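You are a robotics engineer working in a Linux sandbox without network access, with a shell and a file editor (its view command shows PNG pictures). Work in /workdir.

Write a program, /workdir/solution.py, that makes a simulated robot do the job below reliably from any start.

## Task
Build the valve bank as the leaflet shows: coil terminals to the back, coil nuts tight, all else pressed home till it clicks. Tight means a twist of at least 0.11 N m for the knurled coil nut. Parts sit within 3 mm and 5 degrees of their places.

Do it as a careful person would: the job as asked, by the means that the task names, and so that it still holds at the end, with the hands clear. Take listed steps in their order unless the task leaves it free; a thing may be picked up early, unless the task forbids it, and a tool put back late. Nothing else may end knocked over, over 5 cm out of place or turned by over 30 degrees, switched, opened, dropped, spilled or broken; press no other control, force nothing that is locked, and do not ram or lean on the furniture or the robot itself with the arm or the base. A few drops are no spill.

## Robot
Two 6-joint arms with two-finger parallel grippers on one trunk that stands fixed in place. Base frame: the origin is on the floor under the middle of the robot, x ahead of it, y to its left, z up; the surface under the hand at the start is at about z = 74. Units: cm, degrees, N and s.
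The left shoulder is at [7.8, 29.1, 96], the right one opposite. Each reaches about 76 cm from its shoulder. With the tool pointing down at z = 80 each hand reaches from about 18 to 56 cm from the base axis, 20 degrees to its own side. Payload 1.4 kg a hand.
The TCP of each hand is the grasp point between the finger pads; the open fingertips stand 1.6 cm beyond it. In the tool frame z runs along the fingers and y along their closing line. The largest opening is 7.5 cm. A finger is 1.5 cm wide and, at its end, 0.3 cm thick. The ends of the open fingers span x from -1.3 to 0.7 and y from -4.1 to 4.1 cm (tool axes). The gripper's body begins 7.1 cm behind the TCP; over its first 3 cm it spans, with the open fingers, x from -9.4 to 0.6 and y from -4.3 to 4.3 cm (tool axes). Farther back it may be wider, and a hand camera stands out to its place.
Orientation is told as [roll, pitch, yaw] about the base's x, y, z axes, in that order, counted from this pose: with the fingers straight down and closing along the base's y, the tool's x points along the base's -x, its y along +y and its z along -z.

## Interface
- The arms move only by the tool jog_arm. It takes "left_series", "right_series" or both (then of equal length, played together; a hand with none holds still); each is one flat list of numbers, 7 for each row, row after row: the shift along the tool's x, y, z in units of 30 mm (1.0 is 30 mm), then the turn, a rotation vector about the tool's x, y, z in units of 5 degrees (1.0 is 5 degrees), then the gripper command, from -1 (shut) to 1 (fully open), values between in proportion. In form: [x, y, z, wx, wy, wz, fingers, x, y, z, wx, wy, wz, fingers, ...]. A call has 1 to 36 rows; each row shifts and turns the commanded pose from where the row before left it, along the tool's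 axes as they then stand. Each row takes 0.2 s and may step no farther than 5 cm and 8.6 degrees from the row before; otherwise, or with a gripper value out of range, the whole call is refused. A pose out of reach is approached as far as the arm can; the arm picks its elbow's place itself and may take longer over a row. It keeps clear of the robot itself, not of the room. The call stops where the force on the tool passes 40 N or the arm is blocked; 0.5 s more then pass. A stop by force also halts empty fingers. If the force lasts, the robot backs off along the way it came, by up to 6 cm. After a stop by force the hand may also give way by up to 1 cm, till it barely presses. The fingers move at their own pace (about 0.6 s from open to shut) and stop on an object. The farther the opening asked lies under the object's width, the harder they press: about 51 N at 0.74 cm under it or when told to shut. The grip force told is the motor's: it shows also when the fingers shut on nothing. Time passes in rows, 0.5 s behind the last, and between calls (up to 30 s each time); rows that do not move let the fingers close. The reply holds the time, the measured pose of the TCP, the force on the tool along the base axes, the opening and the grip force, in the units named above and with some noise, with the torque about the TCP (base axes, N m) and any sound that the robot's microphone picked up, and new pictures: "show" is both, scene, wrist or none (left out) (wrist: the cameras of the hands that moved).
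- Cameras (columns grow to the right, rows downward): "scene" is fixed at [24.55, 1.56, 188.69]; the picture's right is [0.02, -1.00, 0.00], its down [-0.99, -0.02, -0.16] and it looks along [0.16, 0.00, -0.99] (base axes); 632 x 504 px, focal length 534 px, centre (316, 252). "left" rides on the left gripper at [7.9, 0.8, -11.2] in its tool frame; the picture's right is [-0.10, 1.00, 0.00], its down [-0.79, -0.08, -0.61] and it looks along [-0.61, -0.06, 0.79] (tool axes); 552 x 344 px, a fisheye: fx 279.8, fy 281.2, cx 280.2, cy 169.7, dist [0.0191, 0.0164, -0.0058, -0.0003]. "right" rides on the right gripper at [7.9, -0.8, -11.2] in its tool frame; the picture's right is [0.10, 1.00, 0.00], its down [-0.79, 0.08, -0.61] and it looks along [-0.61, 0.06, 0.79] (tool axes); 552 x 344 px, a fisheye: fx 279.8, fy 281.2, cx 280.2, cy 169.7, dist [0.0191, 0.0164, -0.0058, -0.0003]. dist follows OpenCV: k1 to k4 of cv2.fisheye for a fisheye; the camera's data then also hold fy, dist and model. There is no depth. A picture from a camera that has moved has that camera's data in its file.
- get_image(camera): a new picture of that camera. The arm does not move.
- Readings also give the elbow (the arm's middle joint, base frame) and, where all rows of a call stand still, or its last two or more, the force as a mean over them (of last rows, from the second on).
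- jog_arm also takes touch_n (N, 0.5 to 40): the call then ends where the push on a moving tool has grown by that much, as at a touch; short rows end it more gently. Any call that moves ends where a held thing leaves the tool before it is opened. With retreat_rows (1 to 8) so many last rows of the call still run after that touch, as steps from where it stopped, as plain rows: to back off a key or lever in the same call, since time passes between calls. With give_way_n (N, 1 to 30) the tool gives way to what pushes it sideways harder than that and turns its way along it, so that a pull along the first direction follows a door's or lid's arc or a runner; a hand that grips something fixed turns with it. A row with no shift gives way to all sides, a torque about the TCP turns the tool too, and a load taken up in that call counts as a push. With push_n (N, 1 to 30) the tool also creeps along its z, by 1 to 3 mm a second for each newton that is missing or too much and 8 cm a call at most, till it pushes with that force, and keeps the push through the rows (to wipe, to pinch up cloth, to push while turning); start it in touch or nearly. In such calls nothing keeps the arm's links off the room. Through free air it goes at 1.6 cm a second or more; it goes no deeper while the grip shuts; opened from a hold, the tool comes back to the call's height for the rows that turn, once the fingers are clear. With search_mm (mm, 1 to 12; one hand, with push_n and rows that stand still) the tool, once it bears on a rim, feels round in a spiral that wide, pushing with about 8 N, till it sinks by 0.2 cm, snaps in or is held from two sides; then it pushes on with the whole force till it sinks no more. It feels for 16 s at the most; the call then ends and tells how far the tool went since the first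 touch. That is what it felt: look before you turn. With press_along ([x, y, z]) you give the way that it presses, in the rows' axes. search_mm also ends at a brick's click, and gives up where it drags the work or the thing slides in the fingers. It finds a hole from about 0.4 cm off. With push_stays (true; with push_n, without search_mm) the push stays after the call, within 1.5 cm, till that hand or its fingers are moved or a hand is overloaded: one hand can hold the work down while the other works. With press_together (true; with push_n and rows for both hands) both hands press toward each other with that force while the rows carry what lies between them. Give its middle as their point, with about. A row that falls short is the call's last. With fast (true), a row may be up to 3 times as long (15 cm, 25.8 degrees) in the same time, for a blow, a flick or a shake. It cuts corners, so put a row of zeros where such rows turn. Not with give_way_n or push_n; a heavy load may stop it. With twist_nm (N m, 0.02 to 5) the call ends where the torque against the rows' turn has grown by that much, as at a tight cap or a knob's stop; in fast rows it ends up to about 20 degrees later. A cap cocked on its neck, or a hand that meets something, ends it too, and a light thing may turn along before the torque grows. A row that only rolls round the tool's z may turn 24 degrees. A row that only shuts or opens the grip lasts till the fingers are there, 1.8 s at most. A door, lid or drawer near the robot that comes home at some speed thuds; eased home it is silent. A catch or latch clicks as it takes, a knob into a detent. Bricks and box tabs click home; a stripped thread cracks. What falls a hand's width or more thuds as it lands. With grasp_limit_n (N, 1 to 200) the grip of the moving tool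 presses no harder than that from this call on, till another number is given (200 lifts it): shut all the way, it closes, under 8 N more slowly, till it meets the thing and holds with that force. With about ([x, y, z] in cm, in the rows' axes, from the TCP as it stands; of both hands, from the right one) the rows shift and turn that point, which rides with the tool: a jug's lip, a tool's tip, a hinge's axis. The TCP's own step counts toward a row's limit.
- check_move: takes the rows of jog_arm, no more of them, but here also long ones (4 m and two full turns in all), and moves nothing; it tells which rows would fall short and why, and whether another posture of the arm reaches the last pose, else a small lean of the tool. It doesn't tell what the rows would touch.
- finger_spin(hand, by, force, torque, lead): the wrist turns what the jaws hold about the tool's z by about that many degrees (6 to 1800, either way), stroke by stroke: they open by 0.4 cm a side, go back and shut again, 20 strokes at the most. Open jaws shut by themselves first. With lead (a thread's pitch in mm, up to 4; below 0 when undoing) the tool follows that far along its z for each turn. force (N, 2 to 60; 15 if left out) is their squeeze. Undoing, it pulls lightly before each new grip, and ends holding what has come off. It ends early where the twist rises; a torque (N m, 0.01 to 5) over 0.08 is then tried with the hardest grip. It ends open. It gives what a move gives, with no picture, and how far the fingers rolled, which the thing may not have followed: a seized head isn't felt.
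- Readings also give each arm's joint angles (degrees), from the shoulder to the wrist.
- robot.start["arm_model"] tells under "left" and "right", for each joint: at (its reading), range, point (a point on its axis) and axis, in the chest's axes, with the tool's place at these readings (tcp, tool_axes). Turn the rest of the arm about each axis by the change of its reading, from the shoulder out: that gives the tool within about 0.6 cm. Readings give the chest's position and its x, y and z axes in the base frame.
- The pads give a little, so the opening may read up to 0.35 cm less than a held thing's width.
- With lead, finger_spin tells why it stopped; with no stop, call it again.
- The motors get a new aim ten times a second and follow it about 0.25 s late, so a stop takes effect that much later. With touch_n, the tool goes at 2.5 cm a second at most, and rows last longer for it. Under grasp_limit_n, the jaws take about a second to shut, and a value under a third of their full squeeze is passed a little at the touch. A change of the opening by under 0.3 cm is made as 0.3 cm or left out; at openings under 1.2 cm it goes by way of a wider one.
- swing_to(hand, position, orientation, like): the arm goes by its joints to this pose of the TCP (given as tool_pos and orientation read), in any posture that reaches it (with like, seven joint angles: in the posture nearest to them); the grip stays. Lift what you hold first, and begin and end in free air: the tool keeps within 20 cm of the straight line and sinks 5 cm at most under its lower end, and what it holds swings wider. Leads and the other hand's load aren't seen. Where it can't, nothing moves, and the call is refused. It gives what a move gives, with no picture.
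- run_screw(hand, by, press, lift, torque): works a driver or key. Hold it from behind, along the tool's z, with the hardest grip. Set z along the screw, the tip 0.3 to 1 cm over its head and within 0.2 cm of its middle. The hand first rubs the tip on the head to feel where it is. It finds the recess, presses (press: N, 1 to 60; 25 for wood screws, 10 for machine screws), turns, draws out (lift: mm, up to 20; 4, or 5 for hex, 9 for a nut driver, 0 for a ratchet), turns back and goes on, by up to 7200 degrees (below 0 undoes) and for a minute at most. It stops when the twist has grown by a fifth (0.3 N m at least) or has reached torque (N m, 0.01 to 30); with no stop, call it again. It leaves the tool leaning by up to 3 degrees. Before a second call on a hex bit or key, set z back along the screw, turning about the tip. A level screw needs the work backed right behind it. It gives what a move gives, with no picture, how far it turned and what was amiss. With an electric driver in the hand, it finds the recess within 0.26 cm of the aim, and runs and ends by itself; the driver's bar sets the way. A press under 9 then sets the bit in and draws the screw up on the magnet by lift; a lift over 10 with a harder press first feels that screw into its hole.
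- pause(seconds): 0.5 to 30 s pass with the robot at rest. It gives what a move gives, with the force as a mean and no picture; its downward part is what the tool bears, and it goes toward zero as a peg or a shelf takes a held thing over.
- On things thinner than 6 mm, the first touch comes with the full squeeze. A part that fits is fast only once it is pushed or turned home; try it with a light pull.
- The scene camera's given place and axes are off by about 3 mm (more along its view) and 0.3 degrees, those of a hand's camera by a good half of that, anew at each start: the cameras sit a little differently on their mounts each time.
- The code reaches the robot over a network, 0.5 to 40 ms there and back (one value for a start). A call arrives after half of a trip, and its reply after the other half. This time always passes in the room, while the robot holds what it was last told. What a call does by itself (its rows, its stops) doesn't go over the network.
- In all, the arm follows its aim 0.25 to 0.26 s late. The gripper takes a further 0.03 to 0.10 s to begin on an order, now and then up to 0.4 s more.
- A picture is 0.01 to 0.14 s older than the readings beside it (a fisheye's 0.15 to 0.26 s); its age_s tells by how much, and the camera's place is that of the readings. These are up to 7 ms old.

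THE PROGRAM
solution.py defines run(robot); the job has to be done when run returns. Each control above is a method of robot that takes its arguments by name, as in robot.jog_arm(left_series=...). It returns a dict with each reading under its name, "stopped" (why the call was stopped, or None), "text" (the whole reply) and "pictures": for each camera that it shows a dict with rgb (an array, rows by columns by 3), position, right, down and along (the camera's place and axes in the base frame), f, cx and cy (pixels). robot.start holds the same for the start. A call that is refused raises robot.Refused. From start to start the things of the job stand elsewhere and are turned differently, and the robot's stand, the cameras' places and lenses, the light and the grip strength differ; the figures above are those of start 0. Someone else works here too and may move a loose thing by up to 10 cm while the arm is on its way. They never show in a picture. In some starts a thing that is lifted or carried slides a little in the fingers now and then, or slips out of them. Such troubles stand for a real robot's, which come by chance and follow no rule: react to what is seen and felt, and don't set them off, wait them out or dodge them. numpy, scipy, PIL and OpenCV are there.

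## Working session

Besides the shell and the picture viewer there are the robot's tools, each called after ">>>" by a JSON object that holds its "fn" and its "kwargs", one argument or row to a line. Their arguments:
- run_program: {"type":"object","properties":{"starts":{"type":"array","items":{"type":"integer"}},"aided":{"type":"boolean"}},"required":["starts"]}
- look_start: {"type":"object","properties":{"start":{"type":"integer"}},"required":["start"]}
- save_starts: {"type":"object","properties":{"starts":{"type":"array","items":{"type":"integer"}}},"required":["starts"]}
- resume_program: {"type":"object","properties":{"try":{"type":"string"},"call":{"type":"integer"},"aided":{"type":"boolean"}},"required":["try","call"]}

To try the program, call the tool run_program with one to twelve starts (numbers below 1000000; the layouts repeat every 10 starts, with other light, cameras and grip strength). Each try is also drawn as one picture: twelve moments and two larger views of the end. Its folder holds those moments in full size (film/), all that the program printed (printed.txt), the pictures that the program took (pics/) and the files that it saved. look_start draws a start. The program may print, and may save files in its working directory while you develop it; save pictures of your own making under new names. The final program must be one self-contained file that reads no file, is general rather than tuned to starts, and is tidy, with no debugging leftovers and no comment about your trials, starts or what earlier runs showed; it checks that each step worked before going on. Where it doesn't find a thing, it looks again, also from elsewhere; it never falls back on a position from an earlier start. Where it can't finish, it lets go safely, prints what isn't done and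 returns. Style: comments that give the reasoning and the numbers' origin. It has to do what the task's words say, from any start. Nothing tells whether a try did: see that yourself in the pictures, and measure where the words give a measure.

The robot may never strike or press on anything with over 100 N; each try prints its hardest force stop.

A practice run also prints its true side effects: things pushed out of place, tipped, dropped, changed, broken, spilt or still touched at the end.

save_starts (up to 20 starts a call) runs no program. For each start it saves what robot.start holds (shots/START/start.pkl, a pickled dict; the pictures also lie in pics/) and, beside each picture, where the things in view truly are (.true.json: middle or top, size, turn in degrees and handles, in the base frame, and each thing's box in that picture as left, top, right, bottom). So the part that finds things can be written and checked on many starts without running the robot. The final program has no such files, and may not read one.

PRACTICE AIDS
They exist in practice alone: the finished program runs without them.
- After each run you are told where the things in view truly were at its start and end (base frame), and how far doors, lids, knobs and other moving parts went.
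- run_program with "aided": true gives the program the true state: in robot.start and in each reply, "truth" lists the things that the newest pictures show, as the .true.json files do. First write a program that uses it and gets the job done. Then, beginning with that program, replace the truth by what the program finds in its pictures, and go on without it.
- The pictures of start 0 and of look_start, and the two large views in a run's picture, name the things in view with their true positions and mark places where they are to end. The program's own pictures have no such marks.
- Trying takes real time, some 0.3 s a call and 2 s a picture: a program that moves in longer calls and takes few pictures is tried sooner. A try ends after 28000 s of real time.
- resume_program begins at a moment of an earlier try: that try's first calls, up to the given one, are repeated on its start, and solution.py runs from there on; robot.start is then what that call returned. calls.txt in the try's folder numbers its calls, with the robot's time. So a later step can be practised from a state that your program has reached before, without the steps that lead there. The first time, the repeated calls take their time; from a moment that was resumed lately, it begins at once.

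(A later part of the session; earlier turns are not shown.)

View /workdir/v/ma.png

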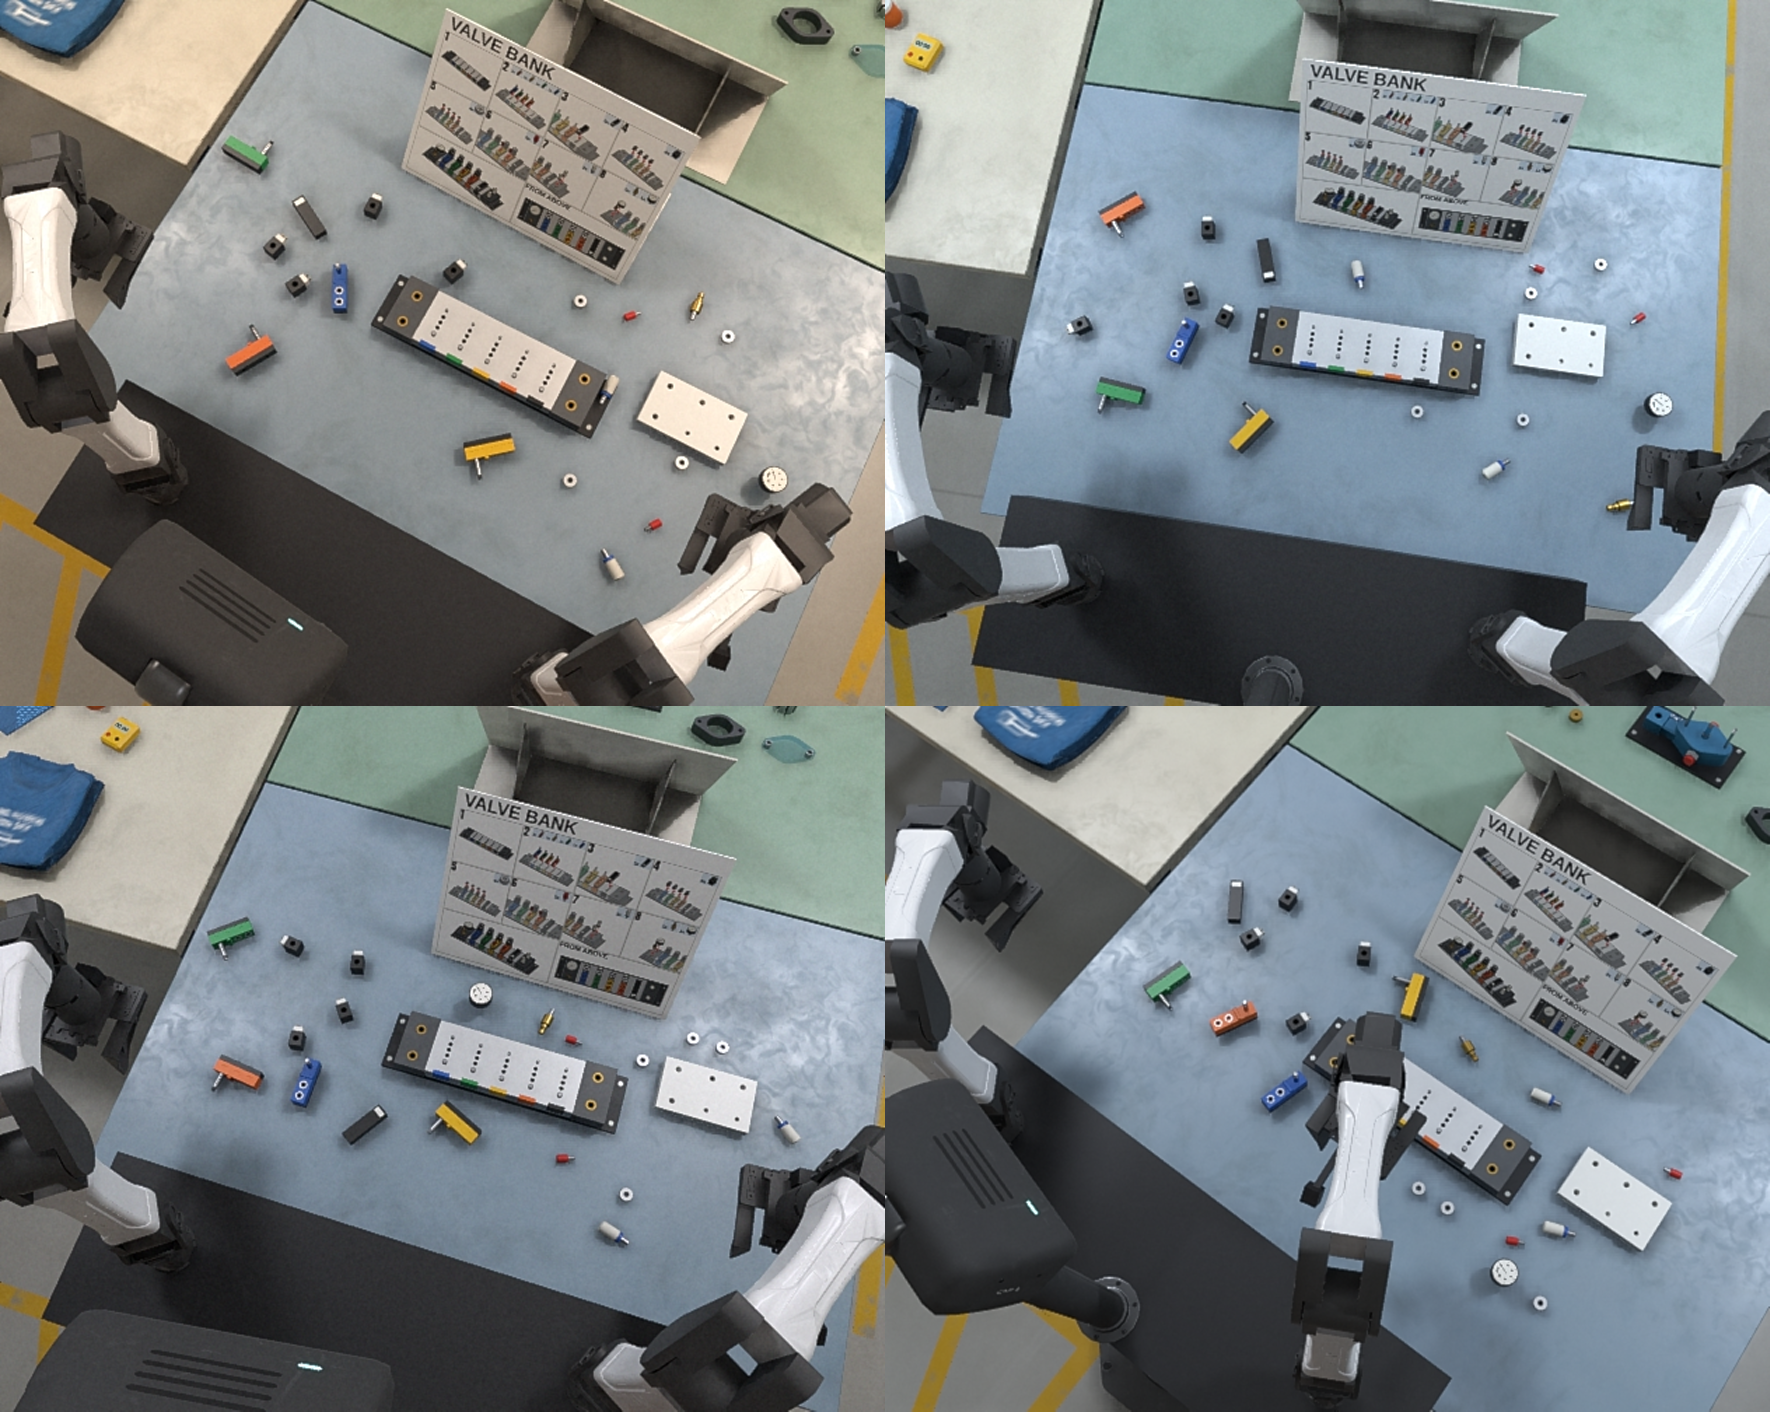

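View /workdir/v/mb.png

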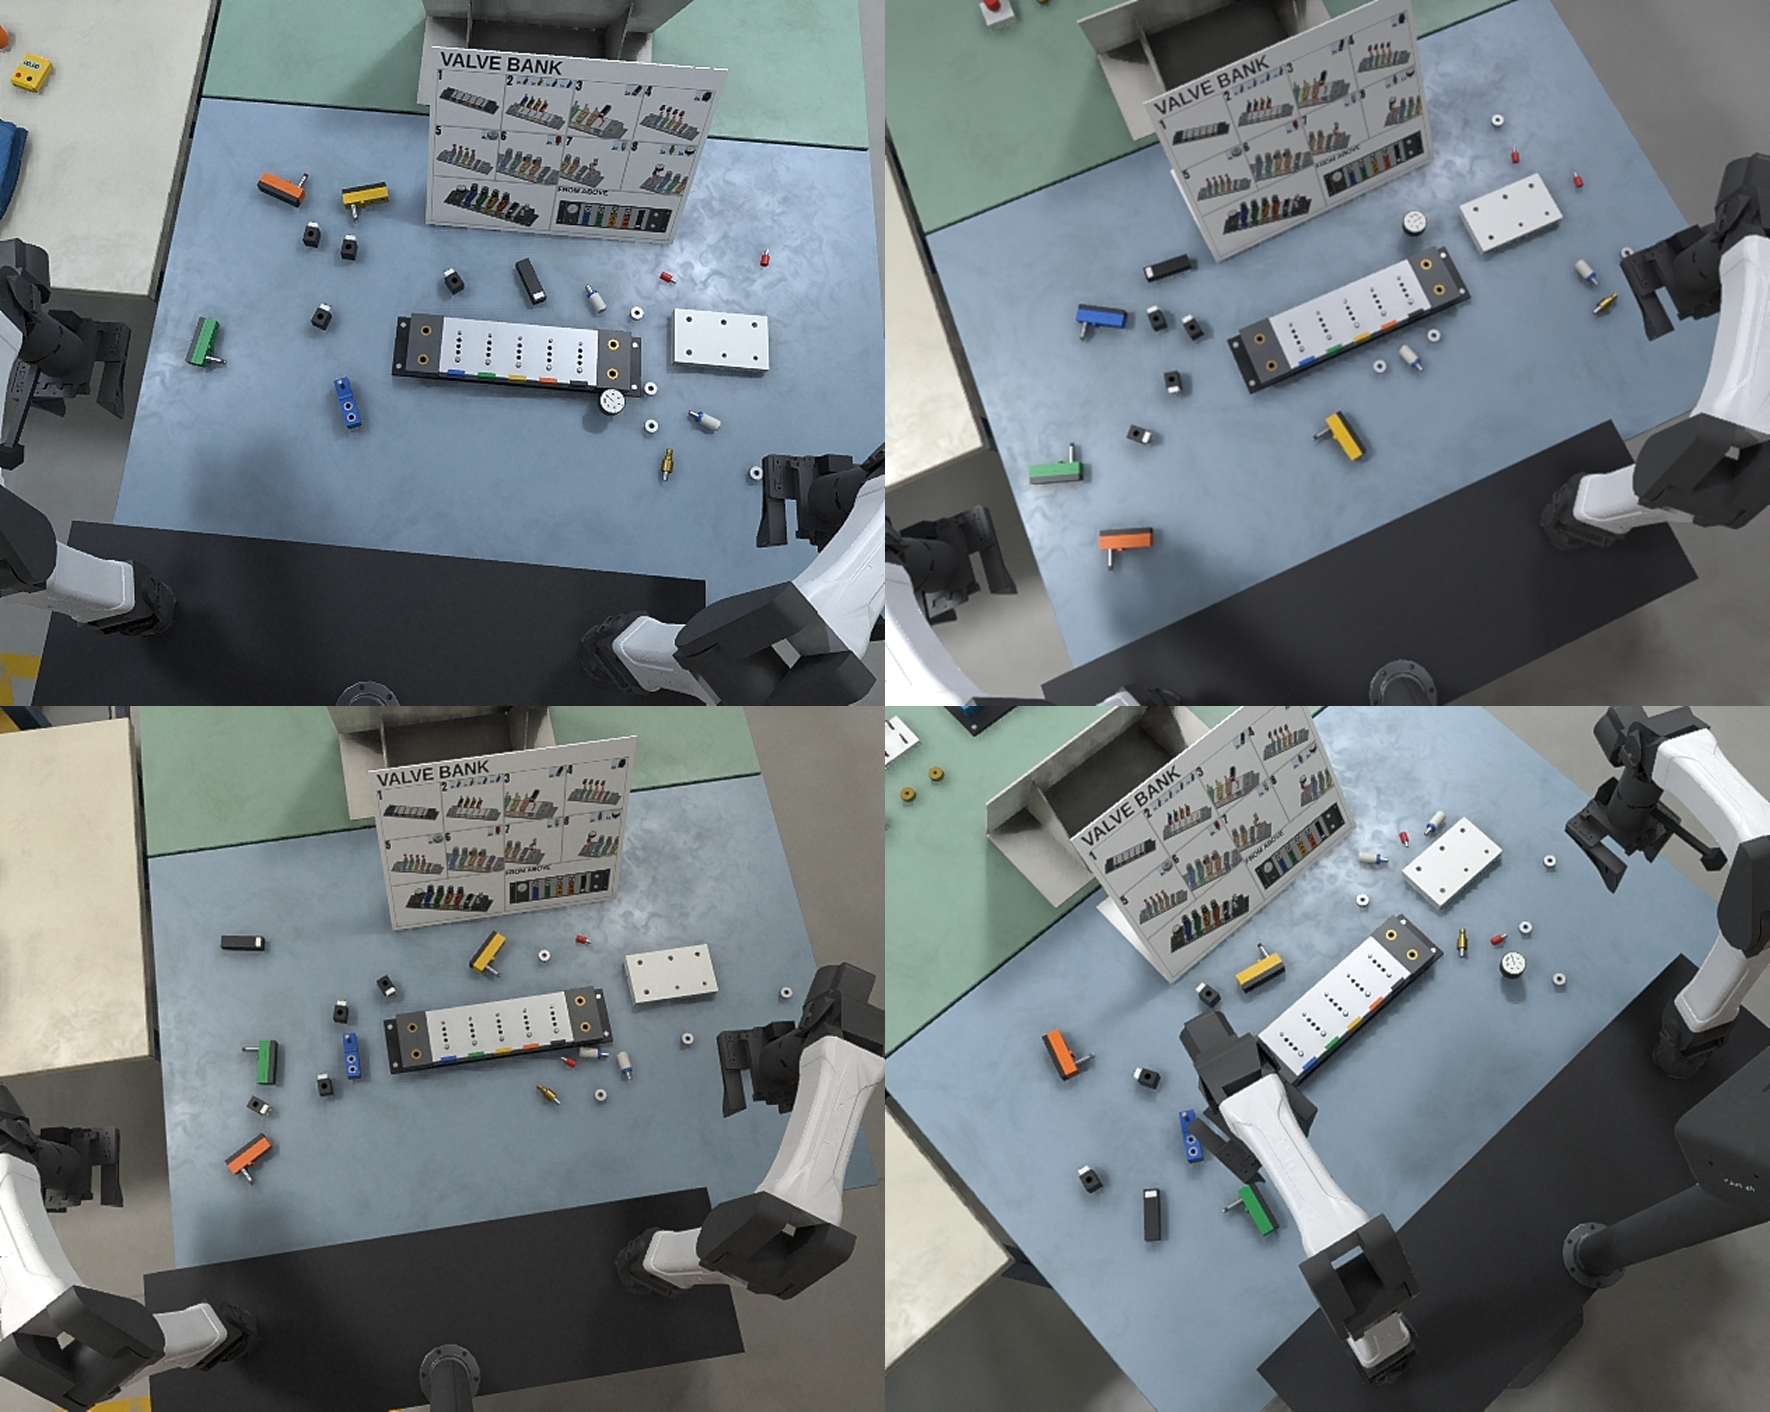

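```bash
mkdir -p /workdir/dev && cd /workdir/dev && cat > base0.py <<'EOF'
import numpy as np, pickle, time, os
from scipy.spatial.transform import Rotation as Rot
R0=np.diag([-1.,1.,-1.])
def rpy2R(o): return Rot.from_euler('xyz',o,degrees=True).as_matrix()@R0
def R2rpy(R): return Rot.from_matrix(R@R0).as_euler('xyz',degrees=True)
def rv(v): return Rot.from_rotvec(np.radians(v)).as_matrix()
def lg(R): return np.degrees(Rot.from_matrix(R).as_rotvec())
def ori(yaw,tilt=0): return rv([0,0,yaw])@R0@rv([0,tilt,0])
LOG=[]
class H:
    def __init__(s,robot,side):
        s.r=robot; s.side=side; s.last=robot.start; s.p,s.R=s.meas(); s.g=1.0
    def meas(s): return np.array(s.last[s.side+'_tool_pos']),rpy2R(s.last[s.side+'_orientation'])
    def rows(s,p,R,g=None,v=4.0,w=8.0):
        g=s.g if g is None else g
        p=np.array(p,float); d=lg(s.R.T@R); n=int(max(1,np.ceil(np.linalg.norm(p-s.p)/v),np.ceil(np.linalg.norm(d)/w)))
        out=[];Rc=s.R
        for i in range(n):
            out.append(list(Rc.T@(p-s.p)/n/3)+list(d/n/5)+[g]); Rc=Rc@rv(d/n)
        s.p=p;s.R=R;s.g=g
        return out
    def jog(s,rows,tag='',**k):
        for i in range(0,len(rows),36):
            s.last=s.r.jog_arm(**{s.side+'_series':[float(x) for r in rows[i:i+36] for x in r]},**k)
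        s.rep(tag)
        return s.last
    def rep(s,tag):
        p,R=s.meas(); L=s.last
        print(tag,s.side,'t',L['time'],'cmd',np.round(s.p,2),'err',np.round(p-s.p,2),np.round(lg(R@s.R.T),1),'F',L[s.side+'_ft_force'],'w',L[s.side+'_grip_width'],L[s.side+'_finger_force'],'q',L[s.side+'_joint angles'],L['stopped'])
        LOG.append(dict(tag=tag,side=s.side,cmd=(s.p.copy(),s.R.copy()),reply=L))
    def go(s,p,R,g=None,tag='',hold=0,v=4.0,**k):
        rows=s.rows(p,R,g,v)
        return s.jog(rows+[[0]*6+[s.g]]*hold,tag,**k)
def save():
    pickle.dump(LOG,open('log.pkl','wb'))
EOF
cat > e1.py <<'EOF'
def run(robot):
    print(os.getcwd(), os.path.exists('/workdir/dev/base0.py'), os.cpu_count())
    t=time.time(); a=np.random.rand(1000,1000); b=a@a; print('mm',time.time()-t)
    L=H(robot,'left'); R=H(robot,'right')
    L.go([25,45,97],ori(0),tag='park')
    print(L.last['text'])
    for i in range(3): R.go(R.p,R.R,tag='zero')
    # leaflet
    R.go([45,-25,100],ori(0),tag='a',show='wrist',hold=2)
    R.go([58,-20,97],rv([0,-25,0])@ori(0),tag='leaf1',show='wrist',hold=2)
    R.go([62,-22,90],rv([0,-25,0])@ori(0),tag='leaf2',show='wrist',hold=2)
    R.go([62,-10,90],rv([0,-25,0])@ori(0),tag='leaf3',show='wrist',hold=2)
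    R.go([50,-10,90],ori(0),tag='man1',show='wrist',hold=2)
    R.go([50,-10,84],ori(0),tag='man2',show='both',hold=2)
    R.go([50,-18,81],ori(0),tag='man3',show='wrist',hold=2)
    R.go([52,-10,86],rv([0,30,0])@ori(0),tag='man4',show='wrist',hold=2)
    R.go([52,-34,82],ori(0),tag='rack',show='wrist',hold=2)
    R.go([63,-32,80],ori(0),tag='sil',show='wrist',hold=2)
    R.go([55,-32,88],ori(0),tag='up')
    R.go([41,-28,83],ori(0),tag='nip',show='wrist',hold=2)
    R.go([41,-28,83],ori(0),g=-1,tag='shut',show='wrist',hold=5)
    print(R.last['text'])
    R.go([30,-42,95],ori(0),g=1,tag='park')
    L.go([35,30,82],ori(0),tag='green',show='wrist',hold=2)
    L.go([40,30,88],ori(0),tag='up')
    L.go([50,26,84],ori(0),tag='blue',show='wrist',hold=2)
    L.go([50,26,84],ori(-60),tag='blue2',show='wrist',hold=2)
    L.go([63,4,82],ori(-20),tag='yellow',show='wrist',hold=2)
    L.go([45,38,84],ori(0),tag='plate',show='wrist',hold=2)
    save()
EOF
cat base0.py e1.py > ../solution.py
```

```text
(no output)
```

>>> {"fn": "run_program", "kwargs": {
  "starts": [0],
  "aided": true
}}

```text
start 0: the program ran to its end; ended at 38 s after 24 calls; force stops 1, the hardest at 40 N; side effects: none; picture: runs/002_start0/film.png
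truly, at the start (base frame, cm): plug-on coil middle [54.5, 43.7, 75.3], turned -101.0 degrees; plug-on coil middle [45.0, 22.2, 75.3], turned -78.0 degrees; plug-on coil middle [60.7, 27.3, 75.3], turned -62.0 degrees; plug-on coil middle [64.7, 11.2, 75.3], turned -83.0 degrees; blue bank valve middle [48.6, 28.3, 77.0], turned -121.0 degrees; green bank valve middle [33.7, 29.9, 75.1], turned -97.0 degrees; yellow bank valve middle [63.0, 2.0, 75.1], turned 174.0 degrees; orange bank valve middle [72.4, 33.0, 75.1], turned 80.0 degrees; knurled coil nut middle [37.4, -34.8, 74.6], turned -1.0 degrees; knurled coil nut middle [27.3, -31.9, 74.6], turned -37.0 degrees; knurled coil nut middle [59.4, -18.8, 74.6], turned 147.0 degrees; knurled coil nut middle [42.9, -46.8, 74.6], turned -130.0 degrees; blanking plate middle [43.7, 40.4, 74.9], turned 51.0 degrees; port stopper middle [39.0, -30.4, 74.6], turned -105.0 degrees; port stopper middle [62.7, -32.1, 74.6], turned 152.0 degrees; push-in gauge middle [33.8, -27.3, 76.1], turned 105.0 degrees
truly, at the end (base frame, cm): plug-on coil middle [54.5, 43.7, 75.3], turned -101.0 degrees; plug-on coil middle [45.0, 22.2, 75.3], turned -78.0 degrees; plug-on coil middle [60.7, 27.3, 75.3], turned -62.0 degrees; plug-on coil middle [64.7, 11.2, 75.3], turned -83.0 degrees; blue bank valve middle [48.6, 28.3, 77.0], turned -121.0 degrees; green bank valve middle [33.7, 29.9, 75.1], turned -97.0 degrees; yellow bank valve middle [63.0, 2.0, 75.1], turned 174.0 degrees; orange bank valve middle [72.4, 33.0, 75.1], turned 80.0 degrees; knurled coil nut middle [36.5, -36.3, 74.6], turned 13.0 degrees; knurled coil nut middle [27.3, -31.9, 74.6], turned -37.0 degrees; knurled coil nut middle [59.4, -18.8, 74.6], turned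 147.0 degrees; knurled coil nut middle [42.9, -46.8, 74.6], turned -130.0 degrees; blanking plate middle [43.7, 40.4, 74.9], turned 51.0 degrees; port stopper middle [39.0, -30.4, 74.6], turned -105.0 degrees; port stopper middle [62.7, -32.1, 74.6], turned 152.0 degrees; push-in gauge middle [33.8, -27.3, 76.1], turned 105.0 degrees
 [-13.0, 36.9, 0.0, 86.1, 39.5, 85.7, -11.5] None
nip right t 23.5 cmd [ 41. -28.  83.] err [-2.63 -8.6  -6.83] [  0.7 -16.   -0.1] F [-2.7, 1.3, 1.2] w 7.49 0.1 q [-12.0, 27.3, 0.0, 125.2, 11.9, 86.1, -11.3] stopped in row 6 (right hand): the force on the tool passed its limit at 40 N (the readings are from after the stop); the commanded pose is now the measured one
shut right t 25.7 cmd [ 41. -28.  83.] err [-2.67 -8.64 -6.66] [  0.8 -15.3  -0.3] F [-4.3, 0.7, 1.7] w 0.0 39.1 q [-12.1, 27.4, 0.0, 124.4, 13.4, 86.1, -11.3] None
time: 25.7
left_tool_pos: [24.11, 44.68, 96.96]
left_orientation: [0.0, 1.1, 0.3]
left_ft_force: [0.4, 0.0, -1.3]
left_mean force: [-0.08, -0.03, 0.1]
left_ft_torque: [0.01, 0.04, 0.0]
left_grip_width: 7.49
left_finger_force: 0.1
left_joint angles: [-32.8, 0.2, 0.0, 107.0, 73.7, 90.6, -32.4]
left_elbow: [7.81, 31.1, 122.4]
right_tool_pos: [38.33, -36.64, 76.34]
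right_orientation: [0.9, -15.3, -0.4]
right_ft_force: [-4.3, 0.7, 1.7]
right_mean force: [-3.53, 0.62, 1.14]
right_ft_torque: [-0.03, -0.06, 0.01]
right_grip_width: 0.0
right_finger_force: 39.1
right_joint angles: [-12.1, 27.4, 0.0, 124.4, 13.4, 86.1, -11.3]
right_elbow: [19.8, -33.0, 119.41]
right joints allow a turn about the tool's z of: [130.0, -110.0]
chest position: [0.0, 0.01, 95.98]
chest axes: [[1.0, 0.0, 0.0], [0.0, 1.0, 0.0], [0.0, 0.0, 1.0]]
stops so far: 1, the hardest at 40 N
park right t 27.4 cmd [ 30. -42.  95.] err [ -5.44  -8.57 -11.39] [  0.9 -13.3  -2.2] F [0.5, 0.2, -1.8] w 7.45 0.1 q [-47.8, 9.1, 0.0, 128.3, 34.1, 79.7, -44.7] None
green left t 29.6 cmd [35. 30. 82.] err [-1.97 -0.23 -0.16] [-0.2  2.1 -0.3] F [-3.4, 0.5, -0.4] w 7.49 0.1 q [0.3, 22.0, 0.0, 117.7, 42.4, 89.8, 0.1] None
up left t 30.5 cmd [40. 30. 88.] err [-0.24 -0.21  0.03] [-0.2 -3.  -0.1] F [-5.0, 0.2, 0.4] w 7.49 0.0 q [0.2, 24.4, 0.0, 97.4, 55.2, 89.8, 0.2] None
blue left t 32.0 cmd [50. 26. 84.] err [-1.03  0.26  0.18] [-0.3  0.  -0.1] F [-6.9, 0.6, -0.7] w 7.49 0.1 q [4.4, 51.5, 0.0, 61.9, 66.6, 89.7, 4.4] None
blue2 left t 34.6 cmd [50. 26. 84.] err [-1.44  0.14 -1.56] [0.2 3.  1.7] F [7.6, -0.6, -1.0] w 7.49 0.1 q [9.5, 50.6, 0.0, 68.0, 64.4, 89.6, -48.7] None
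yellow left t 35.8 cmd [63.  4. 82.] err [-8.11 14.16  1.27] [ -0.8  -4.  -28. ] F [-3.2, 0.7, 0.0] w 7.49 0.0 q [16.1, 74.9, 0.0, 18.3, 82.8, 89.4, -32.0] None
plate left t 37.7 cmd [45. 38. 84.] err [10.22  7.5   0.59] [  3.3  -5.5 -31.7] F [-5.2, -0.6, -1.1] w 7.49 0.1 q [-13.9, 72.4, 0.0, 20.3, 81.0, 90.2, -45.7] None
```

```bash
cd /workdir/runs/002_start0; ls . pics; head -42 printed.txt | cut -c1-330; cat calls.txt | cut -c1-200 | head -30
```

```text
.:
calls.txt
film
film.png
log.pkl
pics
printed.txt
solution.py

pics:
000_left.json
000_left.png
000_right.json
000_right.png
000_scene.json
000_scene.png
005_right.json
005_right.png
007_right.json
007_right.png
008_right.json
008_right.png
009_right.json
009_right.png
010_right.json
010_right.png
012_right.json
012_right.png
012_scene.json
012_scene.png
013_right.json
013_right.png
014_right.json
014_right.png
015_right.json
015_right.png
016_right.json
016_right.png
019_right.json
019_right.png
020_right.json
020_right.png
023_left.json
023_left.png
025_left.json
025_left.png
026_left.json
026_left.png
028_left.json
028_left.png
029_left.json
029_left.png
/workdir/runs/002_start0 True 2
mm 0.03655266761779785
park left t 2.2 cmd [25. 45. 97.] err [-1.06 -0.65 -0.21] [-0.3  1.5  1.9] F [-2.1, -1.9, -1.6] w 7.49 0.0 q [-32.6, 0.1, 0.0, 107.5, 73.8, 90.5, -30.7] None
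time: 2.2
left_tool_pos: [23.94, 44.35, 96.79]
left_orientation: [-0.3, 1.5, 1.9]
left_ft_force: [-2.1, -1.9, -1.6]
left_ft_torque: [-0.03, 0.06, 0.05]
left_grip_width: 7.49
left_finger_force: 0.0
left_joint angles: [-32.6, 0.1, 0.0, 107.5, 73.8, 90.5, -30.7]
left_elbow: [7.71, 31.11, 122.4]
right_tool_pos: [28.65, -42.02, 96.66]
right_orientation: [0.0, 1.3, -0.8]
right_ft_force: [-0.8, -1.0, -0.5]
right_ft_torque: [0.02, 0.02, 0.0]
right_grip_width: 7.49
right_finger_force: 0.1
right_joint angles: [-23.8, 6.4, 0.0, 101.1, 73.6, 90.5, -23.0]
right_elbow: [10.49, -32.01, 122.2]
left joints allow a turn about the tool's z of: [80.0, -160.0]
chest position: [0.0, 0.01, 95.98]
chest axes: [[1.0, 0.0, 0.0], [0.0, 1.0, 0.0], [0.0, 0.0, 1.0]]
zero right t 2.9 cmd [ 28.65 -42.03  96.66] err [0. 0. 0.] [0. 0. 0.] F [0.1, -0.6, 0.3] w 7.49 0.0 q [-23.8, 6.4, 0.0, 101.1, 73.6, 90.5, -23.0] None
zero right t 3.7 cmd [ 28.65 -42.03  96.66] err [0. 0. 0.] [0. 0. 0.] F [0.4, -0.6, 0.4] w 7.49 0.1 q [-23.8, 6.4, 0.0, 101.1, 73.6, 90.5, -23.0] None
zero right t 4.4 cmd [ 28.65 -42.03  96.66] err [0. 0. 0.] [0. 0. 0.] F [-0.1, 0.2, 0.0] w 7.49 0.0 q [-23.8, 6.4, 0.0, 101.1, 73.6, 90.5, -23.0] None
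a right t 6.3 cmd [ 45. -25. 100.] err [-2.39 -3.08 -0.57] [-0.1 -0.9  0.5] F [-3.7, 0.6, -1.1] w 7.49 0.0 q [2.8, 32.0, 0.0, 60.0, 87.1, 90.1, 2.3] None
leaf1 right t 8.1 cmd [ 58. -20.  97.] err [-3.24 -3.06 -0.28] [0.3 0.6 0.7] F [-7.1, -1.9, -2.4] w 7.49 0.2 q [8.4, 38.5, 0.0, 56.6, 60.6, 93.0, 7.2] None
leaf2 right t 9.7 cmd [ 62. -22.  90.] err [-3.2  -2.52 -0.47] [ 0.   0.6 -0.7] F [-8.8, 0.6, -1.5] w 7.49 0.0 q [6.3, 49.2, 0.0, 54.6, 52.0, 92.9, 6.4] None
leaf3 right t 11.3 cmd [ 62. -10.  90.] err [-2.47 -2.09 -0.07] [ 0.6 -0.8  1.3] F [-6.1, -2.8, -1.4] w 7.49 0.0 q [19.3, 63.0, 0.0, 28.1, 64.0, 97.2, 16.5] None
man1 right t 13.0 cmd [ 50. -10.  90.] err [-1.82 -3.26 -2.13] [-1.   0.3  0.3] F [7.8, 2.5, -0.2] w 7.49 0.1 q [20.1, 58.9, 0.0, 39.8, 81.9, 90.9, 19.8] None
man2 right t 14.4 cmd [ 50. -10.  84.] err [-2.58 -3.45 -1.8 ] [-1.3  1.2  0.2] F [5.5, 1.5, -0.1] w 7.49 0.1 q [20.2, 58.3, 0.0, 54.0, 69.3, 90.8, 20.0] None
man3 right t 15.9 cmd [ 50. -18.  81.] err [-3.11 -2.37 -1.64] [-0.3  2.2 -0.7] F [5.6, 2.5, -0.3] w 7.49 0.1 q [11.9, 54.1, 0.0, 68.8, 59.2, 89.8, 12.6] None
man4 right t 16.9 cmd [ 52. -10.  86.] err [-2.62 -8.   -4.07] [  0.1 -23.    0.6] F [-6.7, -1.1, -0.8] w 7.49 0.0 q [13.6, 70.4, 0.0, 32.4, 84.0, 88.4, 12.9] None
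rack right t 19.2 cmd [ 52. -34.  82.] err [-3.77 -7.74 -5.2 ] [  0.6 -15.7  -1.1] F [4.6, -0.8, -0.8] w 7.49 0.1 q [-15.9, 44.5, 0.0, 92.1, 28.3, 85.3, -14.2] None
sil right t 20.8 cmd [ 63. -32.  80.] err [-2.56 -7.85  0.67] [  0.3 -20.7   0.7] F [-8.6, 0.9, -0.5] w 7.49 0.1 q [-10.7, 65.0, 0.0, 44.3, 50.3, 85.8, -10.6] None
up right t 21.9 cmd [ 55. -32.  88.] err [-5.28 -7.73 -3.42] [  0.4 -18.   -0.9] F [4.0, -0.4, 1.8] w 7.49 0.1 q [-13.0, 36.9, 0.0, 86.1, 39.5, 85.7, -11.5] None
nip right t 23.5 cmd [ 41. -28.  83.] err [-2.63 -8.6  -6.83] [  0.7 -16.   -0.1] F [-2.7, 1.3, 1.2] w 7.49 0.1 q [-12.0, 27.3, 0.0, 125.2, 11.9, 86.1, -11.3] stopped in row 6 (right hand): the force on the tool passed its limit at 40 N (the readings are from after the stop); the commanded pose is now the measured one
shut right t 25.7 cmd [ 41. -28.  83.] err [-2.67 -8.64 -6.66] [  0.8 -15.3  -0.3] F [-4.3, 0.7, 1.7] w 0.0 39.1 q [-12.1, 27.4, 0.0, 124.4, 13.4, 86.1, -11.3] None
time: 25.7
left_tool_pos: [24.11, 44.68, 96.96]
left_orientation: [0.0, 1.1, 0.3]
1 2.2 s jog_arm
2 2.9 s jog_arm
3 3.7 s jog_arm
4 4.4 s jog_arm
5 6.3 s jog_arm
6 8.1 s jog_arm
7 9.7 s jog_arm
8 11.3 s jog_arm
9 13.0 s jog_arm
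10 14.4 s jog_arm
11 15.9 s jog_arm
12 16.9 s jog_arm
13 19.2 s jog_arm
14 20.8 s jog_arm
15 21.9 s jog_arm
16 23.5 s jog_arm
17 25.7 s jog_arm
18 27.4 s jog_arm
19 29.6 s jog_arm
20 30.5 s jog_arm
21 32.0 s jog_arm
22 34.6 s jog_arm
23 35.8 s jog_arm
24 37.7 s jog_arm
```

```bash
cd /workdir/runs/002_start0; python3 -c "
import pickle
L=pickle.load(open('log.pkl','rb'))
std=('time','left_','right_','chest')
for e in L:
    t=[l for l in e['reply']['text'].split('\n') if not l.startswith(std)]
    print(e['tag'],t)
print(L[5]['reply'].keys())
print(L[5]['reply']['truth'] if 'truth' in L[5]['reply'] else None)
" | cut -c1-600
```

```text
park ["left joints allow a turn about the tool's z of: [80.0, -160.0]"]
zero ["right joints allow a turn about the tool's z of: [150.0, -100.0]"]
zero ["right joints allow a turn about the tool's z of: [150.0, -100.0]"]
zero ["right joints allow a turn about the tool's z of: [150.0, -100.0]"]
a ['right hand out of reach, approached as far as the arm can: row 6 (row 6: joint 4 at its end (1 is at the shoulder); short by 3.7 cm and 0.0 degrees)', "right joints allow a turn about the tool's z of: [120.0, -120.0]"]
leaf1 ["right joints allow a turn about the tool's z of: [110.0, -130.0]"]
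leaf2 ["right joints allow a turn about the tool's z of: [110.0, -120.0]"]
leaf3 ["right joints allow a turn about the tool's z of: [100.0, -140.0]"]
man1 ["right joints allow a turn about the tool's z of: [100.0, -140.0]"]
man2 ["right joints allow a turn about the tool's z of: [100.0, -140.0]"]
man3 ["right joints allow a turn about the tool's z of: [110.0, -130.0]"]
man4 ['right hand out of reach, approached as far as the arm can: row 2 (row 2: joint 4 at its end (1 is at the shoulder); short by 1.5 cm and 4.0 degrees)', "right joints allow a turn about the tool's z of: [100.0, -130.0]"]
rack ["right joints allow a turn about the tool's z of: [140.0, -100.0]"]
sil ["right joints allow a turn about the tool's z of: [130.0, -110.0]"]
up ["right joints allow a turn about the tool's z of: [130.0, -100.0]"]
nip ["right joints allow a turn about the tool's z of: [130.0, -110.0]", 'stops so far: 1, the hardest at 40 N', 'stopped in row 6 (right hand): the force on the tool passed its limit at 40 N (the readings are from after the stop); the commanded pose is now the measured one']
shut ["right joints allow a turn about the tool's z of: [130.0, -110.0]", 'stops so far: 1, the hardest at 40 N']
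park ["right joints allow a turn about the tool's z of: [180.0, -70.0]", 'stops so far: 1, the hardest at 40 N']
green ["left joints allow a turn about the tool's z of: [120.0, -120.0]", 'stops so far: 1, the hardest at 40 N']
up ["left joints allow a turn about the tool's z of: [120.0, -120.0]", 'stops so far: 1, the hardest at 40 N']
blue ["left joints allow a turn about the tool's z of: [120.0, -110.0]", 'stops so far: 1, the hardest at 40 N']
blue2 ["left joints allow a turn about the tool's z of: [60.0, -170.0]", 'stops so far: 1, the hardest at 40 N']
yellow ['left hand out of reach, approached as far as the arm can: row 3 (row 3: joint 4 at its end (1 is at the shoulder); short by 2.6 cm and 4.0 degrees)', "left joints allow a turn about the tool's z of: [80.0, 0.0]", 'stops so far: 1, the hardest at 40 N']
plate ['left hand out of reach, approached as far as the arm can: row 7 (row 7: joint 4 at its end (1 is at the shoulder); short by 1.0 cm and 1.0 degrees)', "left joints allow a turn about the tool's z of: [70.0, 0.0]", 'stops so far: 1, the hardest at 40 N']
dict_keys(['stopped', 'text', 'time', 'left_tool_pos', 'left_orientation', 'left_ft_force', 'left_mean force', 'left_ft_torque', 'left_grip_width', 'left_finger_force', 'left_joint angles', 'left_elbow', 'right_tool_pos', 'right_orientation', 'right_ft_force', 'right_mean force', 'right_ft_torque', 'right_grip_width', 'right_finger_force', 'right_joint angles', 'right_elbow', "right joints allow a turn about the tool's z of", 'chest position', 'chest axes', 'truth', 'pictures'])
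[{'name': 'plug-on coil', 'centre': [54.5, 43.7, 75.3], 'size': [2.2, 4.0, 2.6], 'yaw': -101.0, 'tilt': 0, 'foot_top_z': [74.0, 76.6]}, {'name': 'plug-on coil', 'centre': [45.0, 22.2, 75.3], 'size': [2.2, 4.0, 2.6], 'yaw': -78.0, 'tilt': 0, 'foot_top_z': [74.0, 76.6]}, {'name': 'plug-on coil', 'centre': [60.7, 27.3, 75.3], 'size': [2.2, 4.0, 2.6], 'yaw': -62.0, 'tilt': 0, 'foot_top_z': [74.0, 76.6]}, {'name': 'plug-on coil', 'centre': [64.7, 11.2, 75.3], 'size': [2.2, 4.0, 2.6], 'yaw': -83.0, 'tilt': 0, 'foot_top_z': [74.0, 76.6]}, {'name': 'blue bank valve', 'centre': [48.6, 28.3, 77.0], 'siz
```

```bash
cd /workdir; cat > dev/mont.py <<'EOF'
import sys,cv2,numpy as np
def mont(files,out,cols=2,s=1.5,rot=True):
    ims=[]
    for f in files:
        im=cv2.imread(f) if isinstance(f,str) else f
        if rot and im.shape[1]==552: im=im[::-1,::-1]
        im=cv2.resize(im,None,fx=s,fy=s,interpolation=cv2.INTER_CUBIC)
        if isinstance(f,str): cv2.putText(im,f.split('/')[-1][:-4],(4,16),0,0.55,(0,255,255),2)
        ims.append(im)
    h=max(i.shape[0] for i in ims); w=max(i.shape[1] for i in ims)
    rows=(len(ims)+cols-1)//cols
    M=np.zeros((rows*h,cols*w,3),np.uint8)
    for k,i in enumerate(ims): M[k//cols*h:k//cols*h+i.shape[0],k%cols*w:k%cols*w+i.shape[1]]=i
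    cv2.imwrite(out,M)
if __name__=='__main__':
    mont(sys.argv[4:],sys.argv[1],int(sys.argv[2]),float(sys.argv[3]))
EOF
P=runs/002_start0/pics; python3 dev/mont.py v/m.png 2 1.7 $P/007_right.png $P/008_right.png $P/009_right.png $P/012_right.png $P/013_right.png $P/016_right.png
```

```text
(no output)
```

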